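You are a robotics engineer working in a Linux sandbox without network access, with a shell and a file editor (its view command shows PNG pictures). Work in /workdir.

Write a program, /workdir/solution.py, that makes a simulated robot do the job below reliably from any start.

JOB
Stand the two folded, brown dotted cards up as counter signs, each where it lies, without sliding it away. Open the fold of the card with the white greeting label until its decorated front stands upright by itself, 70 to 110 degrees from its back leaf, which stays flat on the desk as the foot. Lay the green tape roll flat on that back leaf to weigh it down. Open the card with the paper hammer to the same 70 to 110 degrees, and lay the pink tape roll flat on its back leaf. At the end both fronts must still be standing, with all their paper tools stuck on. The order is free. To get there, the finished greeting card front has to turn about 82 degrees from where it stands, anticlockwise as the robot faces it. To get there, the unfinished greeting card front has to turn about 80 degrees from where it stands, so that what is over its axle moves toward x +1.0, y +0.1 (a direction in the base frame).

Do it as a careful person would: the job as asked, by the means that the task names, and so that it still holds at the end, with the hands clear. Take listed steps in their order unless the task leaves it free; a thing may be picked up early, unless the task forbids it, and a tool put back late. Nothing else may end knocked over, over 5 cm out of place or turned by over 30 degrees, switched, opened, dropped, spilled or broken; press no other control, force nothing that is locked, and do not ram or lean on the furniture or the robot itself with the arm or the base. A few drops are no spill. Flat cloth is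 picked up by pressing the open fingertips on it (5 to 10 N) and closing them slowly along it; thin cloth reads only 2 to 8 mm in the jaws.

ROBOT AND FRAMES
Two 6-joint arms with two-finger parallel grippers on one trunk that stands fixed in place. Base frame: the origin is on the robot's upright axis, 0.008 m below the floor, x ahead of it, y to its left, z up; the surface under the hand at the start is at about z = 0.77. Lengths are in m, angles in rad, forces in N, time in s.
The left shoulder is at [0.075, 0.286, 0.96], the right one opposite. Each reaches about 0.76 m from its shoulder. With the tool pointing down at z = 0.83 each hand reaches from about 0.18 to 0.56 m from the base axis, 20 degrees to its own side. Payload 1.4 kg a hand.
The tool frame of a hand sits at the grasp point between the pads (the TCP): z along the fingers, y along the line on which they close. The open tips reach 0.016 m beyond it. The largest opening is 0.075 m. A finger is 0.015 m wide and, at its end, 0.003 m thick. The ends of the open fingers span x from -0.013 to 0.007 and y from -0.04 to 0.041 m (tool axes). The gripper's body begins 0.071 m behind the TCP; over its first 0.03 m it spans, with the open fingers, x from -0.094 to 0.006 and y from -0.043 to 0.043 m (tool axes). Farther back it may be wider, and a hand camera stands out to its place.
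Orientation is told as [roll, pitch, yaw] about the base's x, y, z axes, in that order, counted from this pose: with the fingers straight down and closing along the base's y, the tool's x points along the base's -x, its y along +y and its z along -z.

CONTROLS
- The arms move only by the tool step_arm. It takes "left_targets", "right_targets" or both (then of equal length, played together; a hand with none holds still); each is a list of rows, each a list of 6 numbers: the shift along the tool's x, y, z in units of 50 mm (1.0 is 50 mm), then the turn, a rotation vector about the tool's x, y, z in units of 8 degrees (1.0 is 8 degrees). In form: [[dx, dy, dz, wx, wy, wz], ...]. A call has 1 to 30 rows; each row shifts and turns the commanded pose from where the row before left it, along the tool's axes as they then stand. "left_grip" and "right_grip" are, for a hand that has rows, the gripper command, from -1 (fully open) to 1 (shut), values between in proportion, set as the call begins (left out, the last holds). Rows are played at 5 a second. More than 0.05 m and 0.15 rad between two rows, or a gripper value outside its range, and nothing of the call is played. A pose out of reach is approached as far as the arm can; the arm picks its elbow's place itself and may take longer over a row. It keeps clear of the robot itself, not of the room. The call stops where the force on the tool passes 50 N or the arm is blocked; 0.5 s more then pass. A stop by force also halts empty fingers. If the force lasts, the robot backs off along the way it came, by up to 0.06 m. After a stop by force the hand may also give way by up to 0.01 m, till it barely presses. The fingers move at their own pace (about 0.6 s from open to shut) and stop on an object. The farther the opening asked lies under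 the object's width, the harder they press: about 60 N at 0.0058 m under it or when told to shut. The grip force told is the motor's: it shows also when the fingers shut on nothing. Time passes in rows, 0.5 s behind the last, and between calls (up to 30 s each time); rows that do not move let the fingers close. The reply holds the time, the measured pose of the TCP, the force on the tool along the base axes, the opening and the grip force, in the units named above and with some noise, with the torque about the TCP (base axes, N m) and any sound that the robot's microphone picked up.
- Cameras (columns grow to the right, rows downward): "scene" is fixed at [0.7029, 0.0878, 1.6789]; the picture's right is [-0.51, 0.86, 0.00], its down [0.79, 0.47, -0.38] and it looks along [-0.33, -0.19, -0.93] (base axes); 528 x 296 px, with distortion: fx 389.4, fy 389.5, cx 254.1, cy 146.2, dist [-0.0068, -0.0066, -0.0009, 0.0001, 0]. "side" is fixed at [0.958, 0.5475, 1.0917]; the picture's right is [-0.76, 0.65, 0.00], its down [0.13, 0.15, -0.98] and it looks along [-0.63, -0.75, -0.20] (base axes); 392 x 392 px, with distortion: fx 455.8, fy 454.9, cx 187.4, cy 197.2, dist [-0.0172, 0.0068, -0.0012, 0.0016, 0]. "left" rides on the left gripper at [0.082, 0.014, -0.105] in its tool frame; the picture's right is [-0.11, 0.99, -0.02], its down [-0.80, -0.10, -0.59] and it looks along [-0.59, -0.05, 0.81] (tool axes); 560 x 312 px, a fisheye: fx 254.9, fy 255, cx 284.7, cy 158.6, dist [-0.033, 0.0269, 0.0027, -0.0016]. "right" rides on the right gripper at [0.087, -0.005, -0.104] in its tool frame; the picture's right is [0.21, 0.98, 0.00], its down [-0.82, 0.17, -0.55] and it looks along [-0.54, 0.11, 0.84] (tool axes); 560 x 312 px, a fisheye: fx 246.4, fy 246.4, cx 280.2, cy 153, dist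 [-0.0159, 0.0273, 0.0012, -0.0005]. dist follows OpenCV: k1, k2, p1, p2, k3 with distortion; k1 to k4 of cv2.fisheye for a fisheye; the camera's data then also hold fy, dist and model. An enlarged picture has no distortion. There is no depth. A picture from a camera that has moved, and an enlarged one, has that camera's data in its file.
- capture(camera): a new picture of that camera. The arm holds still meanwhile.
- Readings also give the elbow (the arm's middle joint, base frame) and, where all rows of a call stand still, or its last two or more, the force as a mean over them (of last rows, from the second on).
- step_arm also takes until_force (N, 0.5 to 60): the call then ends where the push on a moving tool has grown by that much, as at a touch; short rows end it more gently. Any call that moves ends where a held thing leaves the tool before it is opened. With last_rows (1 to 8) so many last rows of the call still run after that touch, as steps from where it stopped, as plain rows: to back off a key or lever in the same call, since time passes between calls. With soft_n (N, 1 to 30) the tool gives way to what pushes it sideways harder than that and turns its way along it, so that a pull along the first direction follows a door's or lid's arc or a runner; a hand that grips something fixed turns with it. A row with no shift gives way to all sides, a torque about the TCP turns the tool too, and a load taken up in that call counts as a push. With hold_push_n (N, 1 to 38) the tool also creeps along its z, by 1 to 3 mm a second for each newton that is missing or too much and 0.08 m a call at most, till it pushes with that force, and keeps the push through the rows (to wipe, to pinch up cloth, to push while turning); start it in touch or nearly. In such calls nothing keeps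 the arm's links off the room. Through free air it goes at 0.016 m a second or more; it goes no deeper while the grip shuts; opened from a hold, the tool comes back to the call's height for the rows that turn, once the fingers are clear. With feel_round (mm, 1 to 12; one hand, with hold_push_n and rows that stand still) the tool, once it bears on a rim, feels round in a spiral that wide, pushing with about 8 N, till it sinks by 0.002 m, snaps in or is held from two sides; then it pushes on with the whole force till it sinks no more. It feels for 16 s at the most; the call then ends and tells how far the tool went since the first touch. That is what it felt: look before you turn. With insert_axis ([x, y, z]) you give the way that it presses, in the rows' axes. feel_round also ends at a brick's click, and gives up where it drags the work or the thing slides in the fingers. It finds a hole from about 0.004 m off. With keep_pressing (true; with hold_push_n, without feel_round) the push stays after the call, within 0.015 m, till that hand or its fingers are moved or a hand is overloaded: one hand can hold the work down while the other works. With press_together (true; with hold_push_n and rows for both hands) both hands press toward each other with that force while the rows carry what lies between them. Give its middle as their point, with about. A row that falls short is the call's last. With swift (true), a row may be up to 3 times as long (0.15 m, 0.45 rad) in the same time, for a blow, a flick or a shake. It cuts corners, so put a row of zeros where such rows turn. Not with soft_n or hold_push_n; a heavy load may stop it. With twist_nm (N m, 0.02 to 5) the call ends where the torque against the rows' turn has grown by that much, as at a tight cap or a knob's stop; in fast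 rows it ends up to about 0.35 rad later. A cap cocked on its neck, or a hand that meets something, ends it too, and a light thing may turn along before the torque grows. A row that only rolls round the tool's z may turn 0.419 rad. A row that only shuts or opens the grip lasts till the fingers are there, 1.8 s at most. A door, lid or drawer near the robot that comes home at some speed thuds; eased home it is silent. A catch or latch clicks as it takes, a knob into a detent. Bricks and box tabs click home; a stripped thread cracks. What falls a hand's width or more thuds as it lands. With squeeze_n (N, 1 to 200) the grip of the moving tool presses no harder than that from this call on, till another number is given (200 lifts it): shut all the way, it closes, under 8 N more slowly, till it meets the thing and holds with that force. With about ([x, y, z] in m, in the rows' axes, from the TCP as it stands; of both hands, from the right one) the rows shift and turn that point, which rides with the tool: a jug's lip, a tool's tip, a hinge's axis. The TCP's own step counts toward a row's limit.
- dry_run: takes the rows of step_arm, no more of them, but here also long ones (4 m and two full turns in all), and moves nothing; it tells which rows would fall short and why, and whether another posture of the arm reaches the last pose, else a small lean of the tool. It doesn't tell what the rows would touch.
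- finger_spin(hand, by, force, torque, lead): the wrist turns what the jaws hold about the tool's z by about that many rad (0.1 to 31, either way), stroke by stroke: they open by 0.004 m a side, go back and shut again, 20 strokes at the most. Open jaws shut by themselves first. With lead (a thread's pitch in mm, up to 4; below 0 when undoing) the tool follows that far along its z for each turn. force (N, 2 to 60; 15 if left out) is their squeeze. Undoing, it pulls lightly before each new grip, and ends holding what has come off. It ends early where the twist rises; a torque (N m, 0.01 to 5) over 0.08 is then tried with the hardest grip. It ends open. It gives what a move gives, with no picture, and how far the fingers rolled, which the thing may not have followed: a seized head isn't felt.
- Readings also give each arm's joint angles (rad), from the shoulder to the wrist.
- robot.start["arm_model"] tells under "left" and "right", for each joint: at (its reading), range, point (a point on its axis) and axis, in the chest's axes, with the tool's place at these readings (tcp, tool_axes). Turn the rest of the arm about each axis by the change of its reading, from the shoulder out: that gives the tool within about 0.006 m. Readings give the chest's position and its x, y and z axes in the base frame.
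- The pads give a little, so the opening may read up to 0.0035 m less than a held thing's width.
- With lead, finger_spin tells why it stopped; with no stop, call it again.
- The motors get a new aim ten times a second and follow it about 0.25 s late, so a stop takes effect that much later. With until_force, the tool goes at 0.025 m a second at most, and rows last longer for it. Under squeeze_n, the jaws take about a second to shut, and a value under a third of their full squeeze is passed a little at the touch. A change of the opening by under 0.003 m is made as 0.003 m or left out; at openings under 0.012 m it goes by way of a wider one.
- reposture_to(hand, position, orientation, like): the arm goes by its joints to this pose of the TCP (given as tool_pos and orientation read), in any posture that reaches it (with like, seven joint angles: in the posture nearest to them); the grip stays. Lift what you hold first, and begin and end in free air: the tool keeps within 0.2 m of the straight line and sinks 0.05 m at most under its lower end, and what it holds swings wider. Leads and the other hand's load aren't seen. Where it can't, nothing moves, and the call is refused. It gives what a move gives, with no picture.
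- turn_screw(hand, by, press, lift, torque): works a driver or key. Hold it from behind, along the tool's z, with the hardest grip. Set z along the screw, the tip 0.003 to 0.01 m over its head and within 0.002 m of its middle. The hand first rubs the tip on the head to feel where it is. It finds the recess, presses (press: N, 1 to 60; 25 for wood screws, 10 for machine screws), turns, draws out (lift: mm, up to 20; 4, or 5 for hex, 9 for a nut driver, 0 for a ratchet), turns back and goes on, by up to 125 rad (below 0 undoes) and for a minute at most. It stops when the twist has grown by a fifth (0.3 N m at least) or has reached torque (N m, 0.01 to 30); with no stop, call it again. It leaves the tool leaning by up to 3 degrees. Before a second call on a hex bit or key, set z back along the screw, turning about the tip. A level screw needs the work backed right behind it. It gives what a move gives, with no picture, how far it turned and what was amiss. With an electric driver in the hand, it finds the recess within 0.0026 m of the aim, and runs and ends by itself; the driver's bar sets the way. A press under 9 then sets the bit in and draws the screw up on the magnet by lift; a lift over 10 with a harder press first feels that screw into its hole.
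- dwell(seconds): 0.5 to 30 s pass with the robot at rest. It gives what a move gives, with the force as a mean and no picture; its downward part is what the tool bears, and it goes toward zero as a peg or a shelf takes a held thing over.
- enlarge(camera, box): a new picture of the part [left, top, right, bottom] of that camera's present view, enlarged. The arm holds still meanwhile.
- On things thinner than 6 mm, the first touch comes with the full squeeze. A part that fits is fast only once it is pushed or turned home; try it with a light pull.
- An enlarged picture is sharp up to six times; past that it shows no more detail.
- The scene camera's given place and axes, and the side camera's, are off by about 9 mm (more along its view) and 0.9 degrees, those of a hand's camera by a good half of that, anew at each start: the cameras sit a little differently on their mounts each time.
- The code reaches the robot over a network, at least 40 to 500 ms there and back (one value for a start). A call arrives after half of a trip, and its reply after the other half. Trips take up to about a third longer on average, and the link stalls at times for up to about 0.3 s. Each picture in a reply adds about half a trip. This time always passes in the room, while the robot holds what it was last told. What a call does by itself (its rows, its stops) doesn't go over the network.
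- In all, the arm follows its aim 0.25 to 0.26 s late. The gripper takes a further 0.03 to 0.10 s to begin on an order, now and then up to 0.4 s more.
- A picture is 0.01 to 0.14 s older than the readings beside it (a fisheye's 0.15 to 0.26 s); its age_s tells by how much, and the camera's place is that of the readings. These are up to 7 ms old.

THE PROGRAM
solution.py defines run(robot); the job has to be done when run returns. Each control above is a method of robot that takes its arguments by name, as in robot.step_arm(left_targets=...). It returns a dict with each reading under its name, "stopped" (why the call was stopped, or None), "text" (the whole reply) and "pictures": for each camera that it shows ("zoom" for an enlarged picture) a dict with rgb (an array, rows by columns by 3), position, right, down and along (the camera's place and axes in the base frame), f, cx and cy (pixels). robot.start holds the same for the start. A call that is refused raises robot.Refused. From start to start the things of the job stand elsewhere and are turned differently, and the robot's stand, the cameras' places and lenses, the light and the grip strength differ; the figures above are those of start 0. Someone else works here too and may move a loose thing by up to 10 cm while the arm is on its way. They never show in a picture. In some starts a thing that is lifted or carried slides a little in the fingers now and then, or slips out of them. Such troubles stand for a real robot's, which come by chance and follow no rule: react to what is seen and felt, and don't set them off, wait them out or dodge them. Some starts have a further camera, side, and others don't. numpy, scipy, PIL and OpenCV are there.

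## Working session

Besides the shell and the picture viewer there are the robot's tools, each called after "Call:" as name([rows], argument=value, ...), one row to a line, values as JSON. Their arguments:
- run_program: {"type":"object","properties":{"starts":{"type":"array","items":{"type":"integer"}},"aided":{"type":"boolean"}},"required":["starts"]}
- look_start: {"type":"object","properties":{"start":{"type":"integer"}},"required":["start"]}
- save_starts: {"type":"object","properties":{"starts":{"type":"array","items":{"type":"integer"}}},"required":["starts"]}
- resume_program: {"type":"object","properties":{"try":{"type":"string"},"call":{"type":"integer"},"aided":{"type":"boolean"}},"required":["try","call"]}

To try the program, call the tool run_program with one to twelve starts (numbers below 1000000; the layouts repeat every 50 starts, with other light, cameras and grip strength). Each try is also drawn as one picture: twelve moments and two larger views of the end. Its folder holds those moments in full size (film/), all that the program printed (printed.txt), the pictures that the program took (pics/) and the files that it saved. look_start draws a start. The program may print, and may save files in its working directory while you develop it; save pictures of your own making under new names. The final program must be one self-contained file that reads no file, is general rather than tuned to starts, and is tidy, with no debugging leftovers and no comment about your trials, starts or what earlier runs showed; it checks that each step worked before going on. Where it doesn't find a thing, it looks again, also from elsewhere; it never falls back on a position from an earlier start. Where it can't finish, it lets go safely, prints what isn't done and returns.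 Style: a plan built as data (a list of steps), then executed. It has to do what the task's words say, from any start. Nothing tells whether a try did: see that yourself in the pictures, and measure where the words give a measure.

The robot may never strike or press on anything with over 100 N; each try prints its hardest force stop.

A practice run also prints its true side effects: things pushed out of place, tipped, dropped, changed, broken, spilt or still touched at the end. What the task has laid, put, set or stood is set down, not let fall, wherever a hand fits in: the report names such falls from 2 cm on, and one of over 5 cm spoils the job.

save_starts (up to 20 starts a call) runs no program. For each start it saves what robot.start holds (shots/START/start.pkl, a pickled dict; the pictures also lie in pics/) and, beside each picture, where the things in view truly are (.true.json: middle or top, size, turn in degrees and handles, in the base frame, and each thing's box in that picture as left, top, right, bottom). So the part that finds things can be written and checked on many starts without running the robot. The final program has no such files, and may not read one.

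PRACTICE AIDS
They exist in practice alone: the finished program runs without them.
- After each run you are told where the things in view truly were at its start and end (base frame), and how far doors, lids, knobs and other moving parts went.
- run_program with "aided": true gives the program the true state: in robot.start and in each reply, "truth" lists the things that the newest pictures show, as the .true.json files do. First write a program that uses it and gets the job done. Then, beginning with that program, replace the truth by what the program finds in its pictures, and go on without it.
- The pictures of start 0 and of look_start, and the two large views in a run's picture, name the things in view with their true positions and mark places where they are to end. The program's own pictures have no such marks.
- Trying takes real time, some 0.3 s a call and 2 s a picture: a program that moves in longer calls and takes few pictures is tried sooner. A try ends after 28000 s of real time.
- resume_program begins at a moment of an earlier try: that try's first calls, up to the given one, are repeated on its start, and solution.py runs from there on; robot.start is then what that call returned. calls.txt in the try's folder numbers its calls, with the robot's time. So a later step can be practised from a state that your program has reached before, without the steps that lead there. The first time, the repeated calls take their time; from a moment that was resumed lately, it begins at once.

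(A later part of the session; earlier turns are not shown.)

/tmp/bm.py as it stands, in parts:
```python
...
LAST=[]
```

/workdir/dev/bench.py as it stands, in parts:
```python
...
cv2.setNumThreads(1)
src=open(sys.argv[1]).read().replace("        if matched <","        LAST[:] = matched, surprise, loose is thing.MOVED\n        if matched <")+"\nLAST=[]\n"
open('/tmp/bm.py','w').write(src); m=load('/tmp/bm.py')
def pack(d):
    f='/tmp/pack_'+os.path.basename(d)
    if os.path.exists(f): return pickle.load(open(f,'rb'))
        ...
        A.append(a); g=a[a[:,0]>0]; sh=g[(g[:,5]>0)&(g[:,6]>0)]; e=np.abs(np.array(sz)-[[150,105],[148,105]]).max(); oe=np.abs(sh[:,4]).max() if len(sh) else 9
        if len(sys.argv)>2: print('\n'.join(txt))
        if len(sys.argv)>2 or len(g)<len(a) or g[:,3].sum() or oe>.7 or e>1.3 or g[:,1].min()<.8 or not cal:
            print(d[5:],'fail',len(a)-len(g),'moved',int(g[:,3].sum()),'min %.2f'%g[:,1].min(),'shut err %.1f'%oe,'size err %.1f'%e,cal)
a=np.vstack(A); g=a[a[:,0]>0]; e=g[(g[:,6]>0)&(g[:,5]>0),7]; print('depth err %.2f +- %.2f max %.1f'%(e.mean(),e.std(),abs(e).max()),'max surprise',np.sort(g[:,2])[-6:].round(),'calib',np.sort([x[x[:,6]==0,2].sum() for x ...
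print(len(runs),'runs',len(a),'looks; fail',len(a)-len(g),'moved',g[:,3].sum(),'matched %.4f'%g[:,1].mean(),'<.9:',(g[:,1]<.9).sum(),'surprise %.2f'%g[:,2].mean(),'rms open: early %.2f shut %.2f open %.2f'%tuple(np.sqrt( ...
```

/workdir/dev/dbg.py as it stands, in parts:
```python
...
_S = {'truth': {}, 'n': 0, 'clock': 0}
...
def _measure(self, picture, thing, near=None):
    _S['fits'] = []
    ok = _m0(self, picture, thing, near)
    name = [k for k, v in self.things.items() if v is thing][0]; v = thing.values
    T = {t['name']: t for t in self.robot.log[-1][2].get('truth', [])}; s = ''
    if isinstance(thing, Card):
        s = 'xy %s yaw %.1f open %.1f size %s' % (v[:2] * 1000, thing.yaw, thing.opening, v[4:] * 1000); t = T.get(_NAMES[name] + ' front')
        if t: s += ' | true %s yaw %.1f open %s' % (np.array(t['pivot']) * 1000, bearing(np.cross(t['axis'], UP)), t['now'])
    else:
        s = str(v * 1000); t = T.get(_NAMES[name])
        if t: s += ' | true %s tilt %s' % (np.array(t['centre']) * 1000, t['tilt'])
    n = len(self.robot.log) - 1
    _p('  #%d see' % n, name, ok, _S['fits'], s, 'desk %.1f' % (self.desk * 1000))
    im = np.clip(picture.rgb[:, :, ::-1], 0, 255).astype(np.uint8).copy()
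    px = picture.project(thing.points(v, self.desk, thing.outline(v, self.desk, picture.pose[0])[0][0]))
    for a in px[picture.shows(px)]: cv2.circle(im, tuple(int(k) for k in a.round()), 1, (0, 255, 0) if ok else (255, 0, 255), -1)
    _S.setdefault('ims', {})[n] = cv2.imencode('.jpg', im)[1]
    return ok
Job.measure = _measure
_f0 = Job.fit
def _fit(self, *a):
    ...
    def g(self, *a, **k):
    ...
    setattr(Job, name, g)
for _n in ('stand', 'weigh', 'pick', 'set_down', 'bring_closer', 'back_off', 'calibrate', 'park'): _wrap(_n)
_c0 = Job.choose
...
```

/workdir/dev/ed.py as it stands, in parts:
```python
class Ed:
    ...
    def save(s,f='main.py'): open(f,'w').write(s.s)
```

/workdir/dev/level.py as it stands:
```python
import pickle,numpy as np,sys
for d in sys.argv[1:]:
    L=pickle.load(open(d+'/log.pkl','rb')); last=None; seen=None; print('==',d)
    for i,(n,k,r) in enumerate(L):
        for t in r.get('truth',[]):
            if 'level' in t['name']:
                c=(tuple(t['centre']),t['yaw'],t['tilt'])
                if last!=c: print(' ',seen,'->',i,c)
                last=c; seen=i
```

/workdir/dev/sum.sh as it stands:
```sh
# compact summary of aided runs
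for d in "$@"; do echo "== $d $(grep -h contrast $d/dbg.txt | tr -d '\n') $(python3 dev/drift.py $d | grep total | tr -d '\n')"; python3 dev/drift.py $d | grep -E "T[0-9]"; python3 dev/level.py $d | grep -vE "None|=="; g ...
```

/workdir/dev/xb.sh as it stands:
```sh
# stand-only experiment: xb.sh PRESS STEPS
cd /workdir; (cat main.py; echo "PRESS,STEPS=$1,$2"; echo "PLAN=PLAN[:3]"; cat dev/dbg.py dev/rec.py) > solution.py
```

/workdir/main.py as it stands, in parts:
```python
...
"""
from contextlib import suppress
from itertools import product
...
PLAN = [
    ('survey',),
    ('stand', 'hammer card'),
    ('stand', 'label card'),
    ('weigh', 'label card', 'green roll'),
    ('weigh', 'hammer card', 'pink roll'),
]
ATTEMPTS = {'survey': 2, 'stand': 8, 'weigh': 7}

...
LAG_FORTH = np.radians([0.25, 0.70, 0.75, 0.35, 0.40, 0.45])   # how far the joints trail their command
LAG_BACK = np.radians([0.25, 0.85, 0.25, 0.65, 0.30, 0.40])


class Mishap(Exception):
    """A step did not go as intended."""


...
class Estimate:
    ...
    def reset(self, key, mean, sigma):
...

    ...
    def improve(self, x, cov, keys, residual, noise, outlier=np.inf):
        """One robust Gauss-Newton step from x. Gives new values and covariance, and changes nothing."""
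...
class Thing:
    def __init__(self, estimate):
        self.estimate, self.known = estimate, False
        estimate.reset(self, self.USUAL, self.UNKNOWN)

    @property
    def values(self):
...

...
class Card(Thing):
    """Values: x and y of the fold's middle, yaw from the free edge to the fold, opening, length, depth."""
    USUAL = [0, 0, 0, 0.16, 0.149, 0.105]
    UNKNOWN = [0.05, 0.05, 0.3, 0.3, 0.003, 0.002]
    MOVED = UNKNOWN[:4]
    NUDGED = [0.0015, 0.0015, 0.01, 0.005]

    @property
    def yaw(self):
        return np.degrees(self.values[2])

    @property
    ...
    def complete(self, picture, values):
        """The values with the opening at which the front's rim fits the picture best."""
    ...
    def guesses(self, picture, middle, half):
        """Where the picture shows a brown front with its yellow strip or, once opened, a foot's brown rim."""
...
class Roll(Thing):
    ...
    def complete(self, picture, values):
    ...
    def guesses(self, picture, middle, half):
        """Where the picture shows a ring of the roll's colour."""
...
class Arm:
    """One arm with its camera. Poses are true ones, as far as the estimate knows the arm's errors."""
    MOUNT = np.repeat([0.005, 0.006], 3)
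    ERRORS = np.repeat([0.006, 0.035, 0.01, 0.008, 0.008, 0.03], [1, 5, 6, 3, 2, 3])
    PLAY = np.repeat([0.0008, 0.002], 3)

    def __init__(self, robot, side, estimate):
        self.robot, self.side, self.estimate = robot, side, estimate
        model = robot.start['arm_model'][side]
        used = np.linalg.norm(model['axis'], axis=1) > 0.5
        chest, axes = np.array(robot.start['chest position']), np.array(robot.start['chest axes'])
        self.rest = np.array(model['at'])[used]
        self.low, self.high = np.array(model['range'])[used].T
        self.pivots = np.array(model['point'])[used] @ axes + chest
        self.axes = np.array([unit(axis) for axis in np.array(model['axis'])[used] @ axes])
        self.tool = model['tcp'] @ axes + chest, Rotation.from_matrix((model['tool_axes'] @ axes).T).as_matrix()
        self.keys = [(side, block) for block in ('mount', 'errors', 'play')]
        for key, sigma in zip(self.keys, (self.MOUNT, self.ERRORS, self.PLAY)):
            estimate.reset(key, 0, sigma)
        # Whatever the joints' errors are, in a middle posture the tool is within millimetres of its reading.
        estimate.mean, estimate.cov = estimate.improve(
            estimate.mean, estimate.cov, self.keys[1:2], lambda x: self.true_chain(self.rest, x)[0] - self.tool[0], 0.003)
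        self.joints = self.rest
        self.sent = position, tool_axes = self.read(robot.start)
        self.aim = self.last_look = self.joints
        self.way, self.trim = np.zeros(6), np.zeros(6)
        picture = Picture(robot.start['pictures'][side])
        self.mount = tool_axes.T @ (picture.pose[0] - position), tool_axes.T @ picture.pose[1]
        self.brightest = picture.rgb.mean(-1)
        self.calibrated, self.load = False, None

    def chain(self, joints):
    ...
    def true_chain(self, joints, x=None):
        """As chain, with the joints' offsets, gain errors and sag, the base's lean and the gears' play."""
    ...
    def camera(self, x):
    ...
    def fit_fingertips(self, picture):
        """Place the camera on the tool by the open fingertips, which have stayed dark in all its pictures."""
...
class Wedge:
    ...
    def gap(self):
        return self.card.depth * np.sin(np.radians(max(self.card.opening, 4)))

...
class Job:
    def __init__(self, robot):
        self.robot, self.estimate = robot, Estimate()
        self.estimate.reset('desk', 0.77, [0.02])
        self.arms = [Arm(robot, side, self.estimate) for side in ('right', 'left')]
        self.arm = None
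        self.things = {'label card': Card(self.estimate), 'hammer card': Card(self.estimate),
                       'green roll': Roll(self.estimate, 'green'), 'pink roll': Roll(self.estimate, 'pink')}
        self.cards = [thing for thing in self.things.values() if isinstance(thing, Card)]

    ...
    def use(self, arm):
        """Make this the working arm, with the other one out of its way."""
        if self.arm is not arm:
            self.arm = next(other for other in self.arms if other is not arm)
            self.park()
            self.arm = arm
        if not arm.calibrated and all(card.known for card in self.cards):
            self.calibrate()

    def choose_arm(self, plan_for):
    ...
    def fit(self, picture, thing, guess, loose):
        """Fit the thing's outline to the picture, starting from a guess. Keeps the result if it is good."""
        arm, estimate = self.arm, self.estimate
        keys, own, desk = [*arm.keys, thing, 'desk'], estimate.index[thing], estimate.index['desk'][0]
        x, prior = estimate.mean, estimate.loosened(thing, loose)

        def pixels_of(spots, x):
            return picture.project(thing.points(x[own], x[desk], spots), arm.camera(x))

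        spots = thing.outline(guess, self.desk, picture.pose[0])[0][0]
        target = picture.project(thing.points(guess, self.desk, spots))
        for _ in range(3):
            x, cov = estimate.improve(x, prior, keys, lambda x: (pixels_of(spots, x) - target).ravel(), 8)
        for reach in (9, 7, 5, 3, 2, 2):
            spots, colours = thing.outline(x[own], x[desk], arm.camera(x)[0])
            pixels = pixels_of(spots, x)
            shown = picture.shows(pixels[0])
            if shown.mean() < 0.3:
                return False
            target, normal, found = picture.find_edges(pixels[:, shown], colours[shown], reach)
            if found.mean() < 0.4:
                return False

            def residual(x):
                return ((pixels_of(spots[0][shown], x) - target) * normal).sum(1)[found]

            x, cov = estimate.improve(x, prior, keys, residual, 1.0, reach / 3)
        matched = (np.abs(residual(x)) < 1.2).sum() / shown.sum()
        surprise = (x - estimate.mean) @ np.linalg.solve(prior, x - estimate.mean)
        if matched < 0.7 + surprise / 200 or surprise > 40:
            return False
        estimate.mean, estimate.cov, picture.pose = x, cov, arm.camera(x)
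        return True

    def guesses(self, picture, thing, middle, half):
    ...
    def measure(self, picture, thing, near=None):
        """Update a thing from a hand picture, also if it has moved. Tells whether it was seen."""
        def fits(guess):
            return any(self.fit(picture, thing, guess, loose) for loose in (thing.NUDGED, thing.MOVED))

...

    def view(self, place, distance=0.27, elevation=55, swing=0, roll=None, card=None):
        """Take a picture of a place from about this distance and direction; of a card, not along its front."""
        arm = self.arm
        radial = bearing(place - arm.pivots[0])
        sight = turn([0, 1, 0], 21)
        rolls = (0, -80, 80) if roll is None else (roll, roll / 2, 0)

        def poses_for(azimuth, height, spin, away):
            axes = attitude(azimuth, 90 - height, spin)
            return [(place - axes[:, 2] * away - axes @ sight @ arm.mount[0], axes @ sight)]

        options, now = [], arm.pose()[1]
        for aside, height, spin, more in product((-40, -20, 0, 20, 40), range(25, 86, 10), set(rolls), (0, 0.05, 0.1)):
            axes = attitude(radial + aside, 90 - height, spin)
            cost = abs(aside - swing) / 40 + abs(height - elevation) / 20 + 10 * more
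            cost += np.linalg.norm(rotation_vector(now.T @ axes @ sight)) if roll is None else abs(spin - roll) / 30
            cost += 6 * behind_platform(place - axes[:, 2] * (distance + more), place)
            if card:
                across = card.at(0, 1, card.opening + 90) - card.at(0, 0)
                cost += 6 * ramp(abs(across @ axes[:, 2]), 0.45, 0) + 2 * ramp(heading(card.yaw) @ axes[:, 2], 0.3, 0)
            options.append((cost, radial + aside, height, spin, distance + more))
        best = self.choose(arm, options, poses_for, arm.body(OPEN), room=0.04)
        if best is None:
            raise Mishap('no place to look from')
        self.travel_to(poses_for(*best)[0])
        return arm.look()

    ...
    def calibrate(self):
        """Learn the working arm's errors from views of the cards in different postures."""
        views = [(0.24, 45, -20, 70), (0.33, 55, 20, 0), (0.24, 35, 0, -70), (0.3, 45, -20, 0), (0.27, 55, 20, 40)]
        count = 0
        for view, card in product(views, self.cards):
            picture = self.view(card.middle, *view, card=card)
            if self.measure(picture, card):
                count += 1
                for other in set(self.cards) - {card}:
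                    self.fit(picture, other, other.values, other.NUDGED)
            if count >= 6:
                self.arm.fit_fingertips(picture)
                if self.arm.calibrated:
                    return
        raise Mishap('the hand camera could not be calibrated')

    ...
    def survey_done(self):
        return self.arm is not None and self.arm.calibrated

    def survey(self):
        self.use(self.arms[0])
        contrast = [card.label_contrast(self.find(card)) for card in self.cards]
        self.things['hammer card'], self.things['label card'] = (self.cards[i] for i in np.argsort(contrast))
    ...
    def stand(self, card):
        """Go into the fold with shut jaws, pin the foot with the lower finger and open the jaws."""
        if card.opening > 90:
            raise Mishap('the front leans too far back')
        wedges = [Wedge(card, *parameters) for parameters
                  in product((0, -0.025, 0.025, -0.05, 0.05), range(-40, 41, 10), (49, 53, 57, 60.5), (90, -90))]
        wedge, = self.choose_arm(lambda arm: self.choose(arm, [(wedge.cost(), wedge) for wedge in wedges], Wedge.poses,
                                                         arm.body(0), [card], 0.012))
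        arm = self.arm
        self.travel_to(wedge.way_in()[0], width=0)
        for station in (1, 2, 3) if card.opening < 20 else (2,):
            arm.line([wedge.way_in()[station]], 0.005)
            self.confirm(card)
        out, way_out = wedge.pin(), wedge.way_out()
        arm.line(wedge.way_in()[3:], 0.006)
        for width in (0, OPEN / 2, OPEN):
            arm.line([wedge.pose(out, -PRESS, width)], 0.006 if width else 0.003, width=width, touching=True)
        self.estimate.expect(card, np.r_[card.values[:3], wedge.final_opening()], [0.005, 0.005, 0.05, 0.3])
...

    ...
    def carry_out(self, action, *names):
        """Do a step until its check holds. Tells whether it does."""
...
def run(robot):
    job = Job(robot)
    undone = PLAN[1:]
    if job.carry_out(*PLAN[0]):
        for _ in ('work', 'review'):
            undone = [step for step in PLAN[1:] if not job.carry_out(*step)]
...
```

```bash
cd /workdir && python3 - <<'E'
from dev.ed import Ed
r=Ed()
r("PLAY = np.repeat([0.0008, 0.002], 3)","PLAY = np.repeat([0.001, 0.003], 3)")
r("UNKNOWN = [0.05, 0.05, 0.3, 0.3, 0.003, 0.002]","UNKNOWN = [0.05, 0.05, 0.3, 0.3, 0.0025, 0.0012]")
r('''        self.estimate, self.known = estimate, False
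        estimate.reset(self, self.USUAL, self.UNKNOWN)
''','''        self.estimate = estimate
        self.forget()

    def forget(self):
        self.known = False
        self.estimate.reset(self, self.USUAL, self.UNKNOWN)
''')
r('''        for key, sigma in zip(self.keys, (self.MOUNT, self.ERRORS, self.PLAY)):
            estimate.reset(key, 0, sigma)
        # Whatever the joints' errors are, in a middle posture the tool is within millimetres of its reading.
        estimate.mean, estimate.cov = estimate.improve(
            estimate.mean, estimate.cov, self.keys[1:2], lambda x: self.true_chain(self.rest, x)[0] - self.tool[0], 0.003)
''','')
r('''        self.calibrated, self.load = False, None
''','''        self.load = None
        self.forget()

    def forget(self):
        """All that is known beforehand: in a middle posture the tool is within millimetres of its reading."""
        estimate, self.calibrated = self.estimate, False
        for key, sigma in zip(self.keys, (self.MOUNT, self.ERRORS, self.PLAY)):
            estimate.reset(key, 0, sigma)
        estimate.mean, estimate.cov = estimate.improve(
            estimate.mean, estimate.cov, self.keys[1:2], lambda x: self.true_chain(self.rest, x)[0] - self.tool[0], 0.003)
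''')
r('''starting from a guess. Keeps the result if it is good."""
''','''starting from a guess and allowing for this much movement."""
''')
r('''            if shown.mean() < 0.3:
                return False
''','''            if shown.mean() < 0.3:
                return NO_FIT
''')
r('''            if found.mean() < 0.4:
                return False
''','''            if found.mean() < 0.4:
                return NO_FIT
''')
r('''        if matched < 0.7 + surprise / 200 or surprise > 40:
            return False
        estimate.mean, estimate.cov, picture.pose = x, cov, arm.camera(x)
        return True
''','''        return Fit(matched - surprise / 200 - (surprise > 40) - 0.08 * (thing.known and loose is thing.MOVED), x, cov)

    def adopt(self, picture, fit):
        """Keep a fit if it is good. Tells whether it is."""
        if fit.quality < 0.7:
            return False
        self.estimate.mean, self.estimate.cov, picture.pose = fit.mean, fit.cov, self.arm.camera(fit.mean)
        return True
''')
a=r.s.index("        def fits(guess):"); b=r.s.index("    def view(self")
r.s=r.s[:a]+'''        def guesses():
            if thing.known:
                yield thing.values
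                yield thing.complete(picture, thing.values)
            yield from (values for _, values in self.guesses(picture, thing, thing.middle if near is None else near, 0.2))

        best = NO_FIT
        for guess in guesses():
            if not thing.known:
                self.estimate.reset(thing, guess, thing.UNKNOWN)
            fits = [self.fit(picture, thing, guess, loose) for loose in (thing.NUDGED, thing.MOVED)]
            best = max(best, *fits, key=lambda fit: fit.quality)
            if best.quality > 0.88:
                break
        seen = self.adopt(picture, best)
        thing.known |= seen
        return seen

'''+r.s[b:]
r('''        count = 0
        for view, card in product(views, self.cards):
            picture = self.view(card.middle, *view, card=card)
            if self.measure(picture, card):
                count += 1
                for other in set(self.cards) - {card}:
                    self.fit(picture, other, other.values, other.NUDGED)
            if count >= 6:
                self.arm.fit_fingertips(picture)
                if self.arm.calibrated:
                    return
''','''        openings = {card: [card.opening] for card in self.cards}
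        for view, card in product(views, self.cards):
            picture = self.view(card.middle, *view, card=card)
            if self.measure(picture, card):
                openings[card].append(card.opening)
                for other in set(self.cards) - {card}:
                    self.adopt(picture, self.fit(picture, other, other.values, other.NUDGED))
            if sum(map(len, openings.values())) >= 8:
                self.arm.fit_fingertips(picture)
                if self.arm.calibrated:
                    return max(map(np.ptp, openings.values())) < 2.5
''')
r('''from views of the cards in different postures."""''','''from views of the cards in different postures. Tells whether they agree."""''')
r('''        return self.arm is not None and self.arm.calibrated

    def survey(self):
        self.use(self.arms[0])
''','''        return self.surveyed

    def survey(self):
        self.estimate.reset('desk', self.desk, [0.02])
        for each in (*self.arms, *self.things.values()):
            each.forget()
        self.use(self.arms[0])
''')
r('''        self.calibrate()
        for thing in self.things.values():''','''        self.surveyed = self.calibrate()
        for thing in self.things.values():''')
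r("        self.arm = None\n","        self.arm, self.surveyed = None, False\n")
r('''    if job.carry_out(*PLAN[0]):
''','''    if job.carry_out(*PLAN[0]) or job.arms[0].calibrated:
''')
r("{'survey': 2,","{'survey': 3,")
r('''class Mishap(Exception):''','''Fit = namedtuple('Fit', 'quality mean cov')
NO_FIT = Fit(0, None, None)


class Mishap(Exception):''')
r("0.30, 0.40])\n\n\nFit","0.30, 0.40])\n\nFit")
r("from contextlib","from collections import namedtuple\nfrom contextlib")
r('''        if card.opening > 90:
            raise Mishap('the front leans too far back')
''','''        if not 5 < card.opening < 90:
            raise Mishap('the fold is too tight or too wide to be spread')
''')
r("np.sin(np.radians(max(self.card.opening, 4)))","np.sin(np.radians(max(self.card.opening, 6)))")
r.save()
r=Ed('dev/bench.py')
r('''.replace("        if matched <","        LAST[:] = matched, surprise, loose is thing.MOVED\\n        if matched <")+"\\nLAST=[]\\n"''','''.replace("        return Fit(matched","        INFO[x.tobytes()] = matched, surprise, loose is thing.MOVED\\n        return Fit(matched").replace("        if fit.quality < 0.7:","        LAST[:] = INFO[fit.mean.tobytes()] if fit.quality else (0,0,0)\\n        if fit.quality < 0.7:")+"\\nLAST=[];INFO={}\\n"''')
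r("        if len(sys.argv)>2: print('\\n'.join(txt))\n","        if len(sys.argv)>2: print('\\n'.join(txt))\n        if np.ptp(g[g[:,6]==0,4])>1.2: print(d,'early',g[g[:,6]==0,4].round(1))\n")
r.save('dev/bench.py')
r=Ed('dev/dbg.py')
r("ok, _S['fits'], s,","ok, _S.get('best'), len(_S['fits']), s,")
r("    return ok\nJob.fit = _fit\n","""    if ok.mean is not None: _S[ok.mean.tobytes()] = _S['fits'][-1] + 'M' * (a[3] is a[1].MOVED and a[1].known)
    return ok
Job.fit = _fit
_a0 = Job.adopt
def _adopt(self, picture, fit):
    _S['best'] = fit.mean is not None and _S[fit.mean.tobytes()]; return _a0(self, picture, fit)
Job.adopt = _adopt
""")
r("('stand', 'weigh',","('survey', 'stand', 'weigh',")
r.save('dev/dbg.py')
r=Ed('dev/sum.sh'); r('''"False|\\['[^]]*,[^]]*\\]|\\['0\\.7|!!"''','''"False|[0-9]M |True 0\\.7|!!|^#[1-9][0-9]* survey"'''); r.save('dev/sum.sh')
E
python3 dev/bench.py main.py
```

```text
runs/006_start3 early [ 0.  -1.2 -0.1 -0.2 -0.   0.   0.2  0.2]
006_start3 fail 3 moved 0 min 0.88 shut err 0.2 size err 0.7 True
007_start1 fail 0 moved 1 min 0.91 shut err 0.4 size err 1.0 True
runs/007_start10 early [-3.5 -2.9 -0.2 -0.9 -0.2 -0.1  0.1  0.1]
007_start16 fail 0 moved 2 min 0.78 shut err 1.8 size err 1.2 True
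007_start4 fail 0 moved 1 min 0.90 shut err 0.4 size err 0.9 True
008_start19 fail 0 moved 0 min 0.83 shut err 0.9 size err 0.4 True
runs/008_start3 early [-0.  -1.1 -0.1 -0.1 -0.   0.   0.2  0.2]
runs/008_start8 early [ 0.2 -2.2 -0.2 -0.8 -0.1 -0.2  0.1  0.1]
009_start19 fail 0 moved 1 min 0.87 shut err 0.4 size err 0.7 True
runs/009_start3 early [ 0.  -2.4 -0.2 -1.  -0.1 -0.1  0.2  0.1]
runs/012_start3 early [ 0.  -2.5 -0.2 -1.  -0.1 -0.1  0.2 -0.1]
012_start4 fail 0 moved 1 min 0.91 shut err 0.4 size err 0.6 True
015_start11 fail 0 moved 1 min 0.91 shut err 0.4 size err 0.8 True
015_start5 fail 0 moved 1 min 0.85 shut err 0.3 size err 0.6 True
runs/015_start6 early [-3.3 -1.9 -0.4 -0.6 -0.4  0.  -0.   0. ]
015_start9 fail 1 moved 1 min 0.93 shut err 0.3 size err 0.5 True
016_start14 fail 1 moved 1 min 0.86 shut err 0.2 size err 0.6 True
runs/016_start15 early [-0.2 -1.1 -0.2 -0.3 -0.2  0.1  0.1  0.1]
runs/016_start51 early [-1.1  0.2 -0.1  0.3 -0.4  0.2 -0.1  0.2]
016_start51 fail 0 moved 1 min 0.91 shut err 0.3 size err 0.5 True
016_start66 fail 0 moved 2 min 0.88 shut err 2.3 size err 1.4 True
depth err 0.05 +- 0.43 max 1.5 max surprise [11. 11. 12. 13. 15. 18.] calib [30. 30. 31. 31. 33. 39.] [0.94 0.95 0.95 0.95 0.96]
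32 runs 1123 looks; fail 5 moved 13.0 matched 0.9770 <.9: 68 surprise 1.74 rms open: early 0.53 shut 0.26 open 0.29
```

```bash
cd /workdir && wc -l main.py && sed -n 1,420p main.py
```

```text
1183 main.py
"""Stand two folded cards up as counter signs and weigh their feet down with tape rolls.

The shut jaws go into a card's fold, one finger pins the foot and the other pushes the front up as
the jaws open; a second, deeper pass brings it upright. The places of the things and the errors of
the arms' readings are estimated together from outlines in the hand cameras' pictures.
"""
from collections import namedtuple
from contextlib import suppress
from itertools import product

import cv2
import numpy as np
from scipy.spatial.transform import Rotation

PLAN = [
    ('survey',),
    ('stand', 'hammer card'),
    ('stand', 'label card'),
    ('weigh', 'label card', 'green roll'),
    ('weigh', 'hammer card', 'pink roll'),
]
ATTEMPTS = {'survey': 3, 'stand': 8, 'weigh': 7}

UP = np.array([0.0, 0.0, 1.0])
TOOL_DOWN = np.diag([-1.0, 1.0, -1.0])
OPEN = 0.075                 # widest opening of the jaws
TIP = 0.016                  # fingertips beyond the TCP
CELL = 0.002                 # cell of a top view
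PRESS = 0.007                # a pinning fingertip is aimed this far under the foot
CARRY = 0.028                # gap under a carried roll
TRUNK = (0.165, 0.46, 0.865)  # front, half width and top of the arms' platform
LAG_FORTH = np.radians([0.25, 0.70, 0.75, 0.35, 0.40, 0.45])   # how far the joints trail their command
LAG_BACK = np.radians([0.25, 0.85, 0.25, 0.65, 0.30, 0.40])

Fit = namedtuple('Fit', 'quality mean cov')
NO_FIT = Fit(0, None, None)


class Mishap(Exception):
    """A step did not go as intended."""


# ---------------------------------------------------------------- geometry

def unit(v):
    return np.asarray(v, float) / np.linalg.norm(v)


def ramp(v, zero, one):
    return np.clip((v - zero) / (one - zero), 0, 1)


def rotation(vector):
    return cv2.Rodrigues(np.array(vector, float))[0]


def rotation_vector(matrix):
    return cv2.Rodrigues(matrix)[0].ravel()


def turn(axis, degrees):
    return rotation(np.multiply(axis, np.radians(degrees)))


def heading(degrees):
    return turn(UP, degrees)[:, 0]


def bearing(v):
    return np.degrees(np.arctan2(v[1], v[0]))


def attitude(azimuth, tilt, roll=0):
    """Tool axes: fingers tilted from straight down toward an azimuth, then rolled about themselves."""
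    return turn(UP, azimuth) @ turn([0, 1, 0], -tilt) @ TOOL_DOWN @ turn(UP, roll)


def box(xs, ys, zs):
    return np.array(list(product(xs, ys, zs)))


def span(low, high, step):
    return np.linspace(low, high, int(np.ceil(abs(high - low) / step)) + 1)


def behind_platform(eye, place):
    """Whether the arms' platform hides part of a roll at this place."""
    sight = np.linspace(place - [0.025, 0, 0], eye, 60)
    return eye[0] < TRUNK[0] and (np.abs(sight) < TRUNK).all(1).any()


def finger_section(z):
    """Far edge (tool x) and thickness of a finger at tool z."""
    at = [-0.054, -0.04, -0.022, TIP]
    return np.interp(z, at, [-0.094, -0.058, -0.04, -0.006]), np.interp(z, at, [0.027, 0.017, 0.009, 0.003])


def hand_parts(width, step=0.005):
    """Convex pieces of the gripper as points in the tool frame."""
    parts = [box(span(-0.094, 0.006, 0.012), span(-0.043, 0.043, 0.012), (-0.068, -0.084, -0.1))]
    for side, (front, back) in product((-1, 1), ((TIP, -0.022), (-0.022, -0.04), (-0.04, -0.066))):
        slices = []
        for z in span(front, back, step):
            far, thick = finger_section(z)
            slices.append(box(span(far, 0.006, 0.008), (side * width / 2, side * (width / 2 + thick)), (z,)))
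        parts.append(np.vstack(slices))
    return parts


# ---------------------------------------------------------------- pictures

class Picture:
    """A white-balanced picture with its lens and its camera's pose."""

    def __init__(self, data):
        rgb = np.asarray(data['rgb'], np.float32)
        level = rgb.min(-1)
        self.rgb = rgb * (150 / np.maximum(np.median(rgb[level >= np.percentile(level, 55)], axis=0), 1))
        axes = Rotation.from_matrix(np.array([data['right'], data['down'], data['along']]).T).as_matrix()
        self.pose = np.array(data['position'], float), axes
        self.focal = np.array([data['f'], data.get('fy', data['f'])])
        self.centre = np.array([data['cx'], data['cy']])
        self.dist = list(data.get('dist', [])) + [0.0] * 4
        self.fisheye = data.get('model') == 'fisheye'
        self.hidden = np.zeros(level.shape, np.uint8)

    def project(self, points, pose=None):
        position, axes = pose or self.pose
        local, k = (points - position) @ axes, self.dist
        if self.fisheye:
            radius = np.hypot(local[..., :1], local[..., 1:2]) + 1e-12
            angle = np.minimum(np.arctan2(radius, local[..., 2:]), 1.6)
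            xy = local[..., :2] / radius * angle * np.polyval([k[3], k[2], k[1], k[0], 1], angle ** 2)
        else:
            xy = local[..., :2] / np.maximum(local[..., 2:], 1e-3)
            xy = xy * np.polyval([k[1], k[0], 1], np.minimum((xy ** 2).sum(-1, keepdims=True), 1.5))
        return xy * self.focal + self.centre

    def hide(self, parts, pose):
        for part in parts:
            hull = cv2.convexHull(self.project(part, pose).round().astype(np.int32))
            cv2.fillConvexPoly(self.hidden, hull, 1)
        self.hidden = cv2.dilate(self.hidden, np.ones((9, 9), np.uint8))

    def shows(self, pixels):
        inner = np.clip(pixels, 3, np.array(self.hidden.shape[::-1]) - 4)
        shown = (inner == pixels).all(-1) & (self.hidden[inner[..., 1].astype(int), inner[..., 0].astype(int)] == 0)
        return shown & (np.linalg.norm((pixels - self.centre) / self.focal, axis=-1) < 1.03)

    def sample(self, pixels):
        return cv2.remap(self.rgb, pixels.astype(np.float32), None, cv2.INTER_LINEAR, borderMode=cv2.BORDER_REPLICATE)

    def top_view(self, middle, half, z):
        """A level grid of places, and how strongly each shows the job's colours."""
        steps = np.arange(-half, half, CELL)
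        places = np.stack(np.broadcast_arrays(middle[0] + steps[:, None], middle[1] + steps, z), -1)
        pixels = self.project(places)
        hue, sat, value = np.moveaxis(cv2.cvtColor(self.sample(pixels), cv2.COLOR_RGB2HSV), -1, 0)
        sat = sat * value / (value + 10) * self.shows(pixels)

        def band(mid, half_width):
            return ramp(np.abs((hue - mid + 180) % 360 - 180), half_width + 5, half_width - 5)

        return places, {'yellow': band(47, 14) * ramp(sat, 0.3, 0.55), 'brown': band(8, 25) * ramp(sat, 0.15, 0.35),
                        'pink': band(350, 22) * ramp(sat, 0.12, 0.27), 'green': band(95, 35) * ramp(sat, 0.12, 0.27),
                        'any': ramp(sat, 0.18, 0.35)}

    def find_edges(self, pixels, colours, reach):
        """Search across an outline (points, points along, points inside) for where its colour ends."""
        along = pixels[1] - pixels[0]
        along /= np.linalg.norm(along, axis=1, keepdims=True) + 1e-9
        normal = along[:, ::-1] * [1, -1]
        inward = ((pixels[2] - pixels[0]) * normal).sum(1)
        normal *= -np.sign(inward)[:, None]
        steps = np.arange(-reach - 2.5, reach + 10, 0.5)
        line = pixels[0][:, None] + normal[:, None] * steps[:, None]
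        profile = np.mean([self.sample(line + along[:, None] * k) for k in range(-2, 3)], axis=0)
        strength = np.zeros(profile.shape[:2])
        for colour in set(colours):
            strength[colours == colour] = tint(profile[colours == colour], colour)
        i = np.arange(4, 4 * reach + 7)
        slope = np.linalg.norm(profile[:, i + 1] - profile[:, i - 1], axis=-1) / (profile.mean((1, 2))[:, None] + 20)
        # A foot's thin rim may show only as a dark line, and unlike the fold's shadow it has no other beyond it.
        rim, blue = colours[:, None] == 'rim', profile[..., 2]
        filled = cv2.morphologyEx(blue, cv2.MORPH_CLOSE, np.ones((1, 9)))
        strength += rim * (filled - blue) / (filled + blue + 20)
        beyond = np.where(rim, np.maximum.accumulate(strength[:, ::-1], 1)[:, ::-1], strength)
        fades = ramp(np.maximum(strength[:, i - 2], strength[:, i - 4]) - beyond[:, i + 4], 0.02, 0.15)
        score = (np.sqrt(slope) * fades * np.exp(-0.5 * (steps[i] / reach) ** 2))[:, 1:-1]
        score *= (slope[:, 1:-1] >= slope[:, :-2]) & (slope[:, 1:-1] >= slope[:, 2:])
        best = score.argmax(1)
        before, peak, after = (slope[np.arange(len(best)), best + k] for k in range(3))
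        offset = steps[i][best + 1] + 0.25 * np.clip((after - before) / (2 * peak - before - after + 1e-9), -1, 1)
        return pixels[0] + normal * offset[:, None], normal, (score.max(1) > 0.08) & (np.abs(inward) > 0.15)


def tint(rgb, colour):
    r, g, b = np.moveaxis(rgb, -1, 0)
    more, less = {'brown': (r, b), 'rim': (r, b), 'yellow': (g, b), 'pink': (r, g), 'green': (g, (r + b) / 2)}[colour]
    return (more - less) / (more + less + 20)


def mean_over(field, mask):
    return cv2.filter2D(np.float32(field), -1, np.float32(mask / mask.sum()), borderType=cv2.BORDER_CONSTANT)


def peaks(score, least, apart):
    """Up to three cells of a score map that stand out, the best first."""
    score, found = score.copy(), []
    while len(found) < 3 and score.max() > least:
        row, column = np.unravel_index(score.argmax(), score.shape)
        found.append((row, column))
        cv2.circle(score, (int(column), int(row)), int(apart / CELL), -9, -1)
    return found


# ---------------------------------------------------------------- estimate

class Estimate:
    """Named blocks of unknowns with one joint covariance."""

    def __init__(self):
        self.mean, self.cov, self.index = np.zeros(0), np.zeros((0, 0)), {}

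    def __getitem__(self, key):
        return self.mean[self.index[key]]

    def reset(self, key, mean, sigma):
        if key not in self.index:
            self.index[key] = len(self.mean) + np.arange(len(sigma))
            self.mean, self.cov = np.pad(self.mean, (0, len(sigma))), np.pad(self.cov, (0, len(sigma)))
        i = self.index[key]
        self.cov[i] = self.cov[:, i] = 0
        self.mean[i], self.cov[i, i] = mean, np.square(sigma)

    def sigma(self, key):
        return np.sqrt(self.cov.diagonal()[self.index[key]])

    def loosened(self, key, sigma):
        cov, i = self.cov.copy(), self.index[key][:len(sigma)]
        cov[i, i] += np.square(sigma)
        return cov

    def expect(self, key, mean, sigma):
        """The block's first values have changed to about these."""
        self.mean[self.index[key][:len(mean)]] = mean
        self.cov = self.loosened(key, sigma)

    def fade(self, key, keep, sigma):
        """Partly forget a block that wanders about zero."""
        i = self.index[key]
        self.mean[i] *= keep
        self.cov[i] *= keep
        self.cov[:, i] *= keep
        self.cov[i, i] += (1 - keep ** 2) * np.square(sigma)

    def improve(self, x, cov, keys, residual, noise, outlier=np.inf):
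        """One robust Gauss-Newton step from x. Gives new values and covariance, and changes nothing."""
        i = np.concatenate([self.index[key] for key in keys])
        error = residual(x)
        jacobian = np.array([residual(x + step) - error for step in 1e-5 * np.eye(len(x))[i]]).T / 1e-5
        weighted = jacobian.T / (noise ** 2 * (1 + (error / outlier) ** 2))
        gain = cov[:, i] @ np.linalg.solve(np.eye(len(i)) + weighted @ jacobian @ cov[np.ix_(i, i)], weighted)
        after = cov - gain @ jacobian @ cov[i]
        return self.mean + gain @ (jacobian @ (x - self.mean)[i] - error), (after + after.T) / 2


# ---------------------------------------------------------------- things

class Thing:
    def __init__(self, estimate):
        self.estimate = estimate
        self.forget()

    def forget(self):
        self.known = False
        self.estimate.reset(self, self.USUAL, self.UNKNOWN)

    @property
    def values(self):
        return self.estimate[self]

    @property
    def desk(self):
        return self.estimate['desk'][0]


class Card(Thing):
    """Values: x and y of the fold's middle, yaw from the free edge to the fold, opening, length, depth."""
    USUAL = [0, 0, 0, 0.16, 0.149, 0.105]
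    UNKNOWN = [0.05, 0.05, 0.3, 0.3, 0.0025, 0.0012]
    MOVED = UNKNOWN[:4]
    NUDGED = [0.0015, 0.0015, 0.01, 0.005]

    @property
    def yaw(self):
        return np.degrees(self.values[2])

    @property
    def opening(self):
        return np.degrees(self.values[3])

    @property
    def depth(self):
        return self.values[5]

    @property
    def middle(self):
        return self.at(0, self.depth / 2)

    def at(self, along, out, degrees=0):
        """The point so far along the fold and out from it, on a leaf opened by so many degrees."""
        values = np.r_[self.values[:3], np.radians(degrees), 1, 1]
        return self.points(values, self.desk, np.array([along, out, 1]))

    @staticmethod
    def points(values, desk, spots):
        """spots: share of the length from the middle, share of the depth, 0 for the foot or 1 for the front."""
        x, y, yaw, opening, length, depth = values
        inward, left = np.array([np.cos(yaw), np.sin(yaw), 0]), np.array([-np.sin(yaw), np.cos(yaw), 0])
        out = UP * np.sin(spots[..., 2:] * opening) - inward * np.cos(spots[..., 2:] * opening)
        return [x, y, desk] + spots[..., :1] * length * left + spots[..., 1:2] * depth * out

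    @classmethod
    def on_leaf(cls, values, desk, leaf, points):
        """Points as distances along the fold, out from it and above the leaf."""
        origin, left, out = cls.points(np.r_[values[:4], 1, 1], desk, np.array([[0, 0, 0], [1, 0, 0], [0, 1, leaf]]))
        left, out = left - origin, out - origin
        return (points - origin) @ np.array([left, out, np.cross(left, out)]).T

    def distance(self, points):
        length, depth = self.values[4:]
        local = np.abs(self.on_leaf(self.values, self.desk, 1, points) - [0, depth / 2, 0])
        return np.linalg.norm(np.maximum(local - [length / 2, depth / 2, 0], 0), axis=-1).min()

    def outline(self, values, desk, eye):
        """The spots of the rim that the eye sees, with neighbours along and inside, and their colours."""
        shares = np.linspace(0.06, 0.94, 18)
        rows = [[s - 0.5, out, leaf, 0, 1 - 2 * out] for out, leaf in ((1, 0), (1, 1), (0, 1)) for s in shares]
        rows += [[end / 2, s, leaf, -end, 0] for end, leaf in product((-1, 1), (0, 1)) for s in shares[2 - 2 * leaf:]]
        spots, inward = np.hsplit(np.array(rows), [3])
        source = self.on_leaf(values, desk, 1, eye)
        rim = self.on_leaf(values, desk, 1, self.points(values, desk, spots))
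        crossing = (source + (rim - source) * source[2] / (source[2] - rim[:, 2:] + 1e-12))[:, :2] / values[4:]
        outside, front = source[2] > 0, spots[:, 2] > 0
        covered = outside & (np.abs(crossing - [0, 0.5]) < [0.515, 0.53]).all(1)
        seen = np.where(front, outside | (spots[:, 1] > 0), ~covered)
        inward = 0.02 * np.pad(inward, ((0, 0), (0, 1)))
        colours = np.select([~front, outside & (spots[:, 1] > 0.86)], ['rim', 'yellow'], 'brown')
        return np.stack([spots, spots + np.cross(UP, inward), spots + inward])[:, seen], colours[seen]

    def complete(self, picture, values):
        """The values with the opening at which the front's rim fits the picture best."""
        shares = np.linspace(0.1, 0.9, 14)
        spots = np.array([[[s - 0.5, 1 + gap, 1] for s in shares]
                          + [[end * (0.5 + 0.7 * gap), s, 1] for end in (-1, 1) for s in shares[5:]]
                          for gap in (-0.07, 0.05)])
        trials = [np.r_[values[:3], opening, values[4:]] for opening in np.radians(np.arange(0, 126))]
        pixels = picture.project(np.array([self.points(trial, self.desk, spots) for trial in trials]))
        inner, outer = (tint(picture.sample(pixels[:, k]), 'brown') for k in (0, 1))
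        shown = picture.shows(pixels).all(1)
        score = (ramp(inner - outer, 0, 0.3) * shown).sum(1) / (shown.sum(1) + 6)
        return trials[np.convolve(score, [1, 2, 3, 2, 1], 'same').argmax()]

    def guesses(self, picture, middle, half):
        """Where the picture shows a brown front with its yellow strip or, once opened, a foot's brown rim."""
        length, depth = self.values[4:]
        steps = np.arange(-65, 66) * CELL
        yaws = np.radians(np.arange(-180, 180, 4 if self.known else 6))
        found = []
        for shut in sorted({True, not self.known}, reverse=self.opening < 20):
            places, paint = picture.top_view(middle, half, self.desk + 0.008 * shut)
            scores = []
            for yaw in yaws:
                inward = steps[:, None] * np.cos(yaw) + steps * np.sin(yaw)
                beside = np.abs(steps * np.cos(yaw) - steps[:, None] * np.sin(yaw)) - length / 2
                beyond = np.maximum(np.abs(inward) - depth / 2, beside)
                if shut:
                    strip = inward < -0.31 * depth
                    scores.append(0.5 * mean_over(paint['yellow'], (beyond < 0) & strip)
                                  + mean_over(paint['brown'], (beyond < 0) & ~strip)
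                                  - 0.7 * mean_over(paint['any'], np.abs(beyond - 0.0075) < 0.0065))
                else:
                    off = np.where(inward < 0.005, np.abs(beyond + 0.0015), 1)
                    scores.append(mean_over(paint['brown'], off < 0.0025)
                                  - mean_over(paint['any'], np.abs(off - 0.009) < 0.004))
            scores = np.array(scores)
            for cell in peaks(scores.max(0), 0.55 if shut else 0.1, 0.1 if shut else 0.02):
                yaw = yaws[scores[:, cell[0], cell[1]].argmax()]
                yaw = (yaw - self.values[2] + np.pi) % (2 * np.pi) - np.pi + self.values[2]
                fold = places[cell] + heading(np.degrees(yaw)) * depth / 2
                values = np.r_[fold[:2], yaw, self.USUAL[3], length, depth]
                found.append((places[cell], values if shut else self.complete(picture, values)))
        return found

    def label_contrast(self, picture):
        """How much the whitest label-sized patch of the front outshines the rest."""
        spots = box(np.linspace(-0.4, 0.4, 60), np.linspace(0.08, 0.78, 37), (1,)).reshape(60, 37, 3)
        white = picture.sample(picture.project(self.points(self.values, self.desk, spots))).min(-1)
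        return cv2.blur(white, (7, 20)).max() / (np.median(white) + 5)


class Roll(Thing):
    """Values: x, y, radius, height."""
    USUAL = [0, 0, 0.022, 0.015]
    UNKNOWN = [0.05, 0.05, 0.001, 0.001]
    MOVED = UNKNOWN[:2]
    NUDGED = [0.001, 0.001]

    def __init__(self, estimate, colour):
        super().__init__(estimate)
        self.colour = colour

    @property
    def middle(self):
        return np.r_[self.values[:2], self.desk]

    @staticmethod
    def points(values, desk, spots):
        x, y, radius, height = values
```

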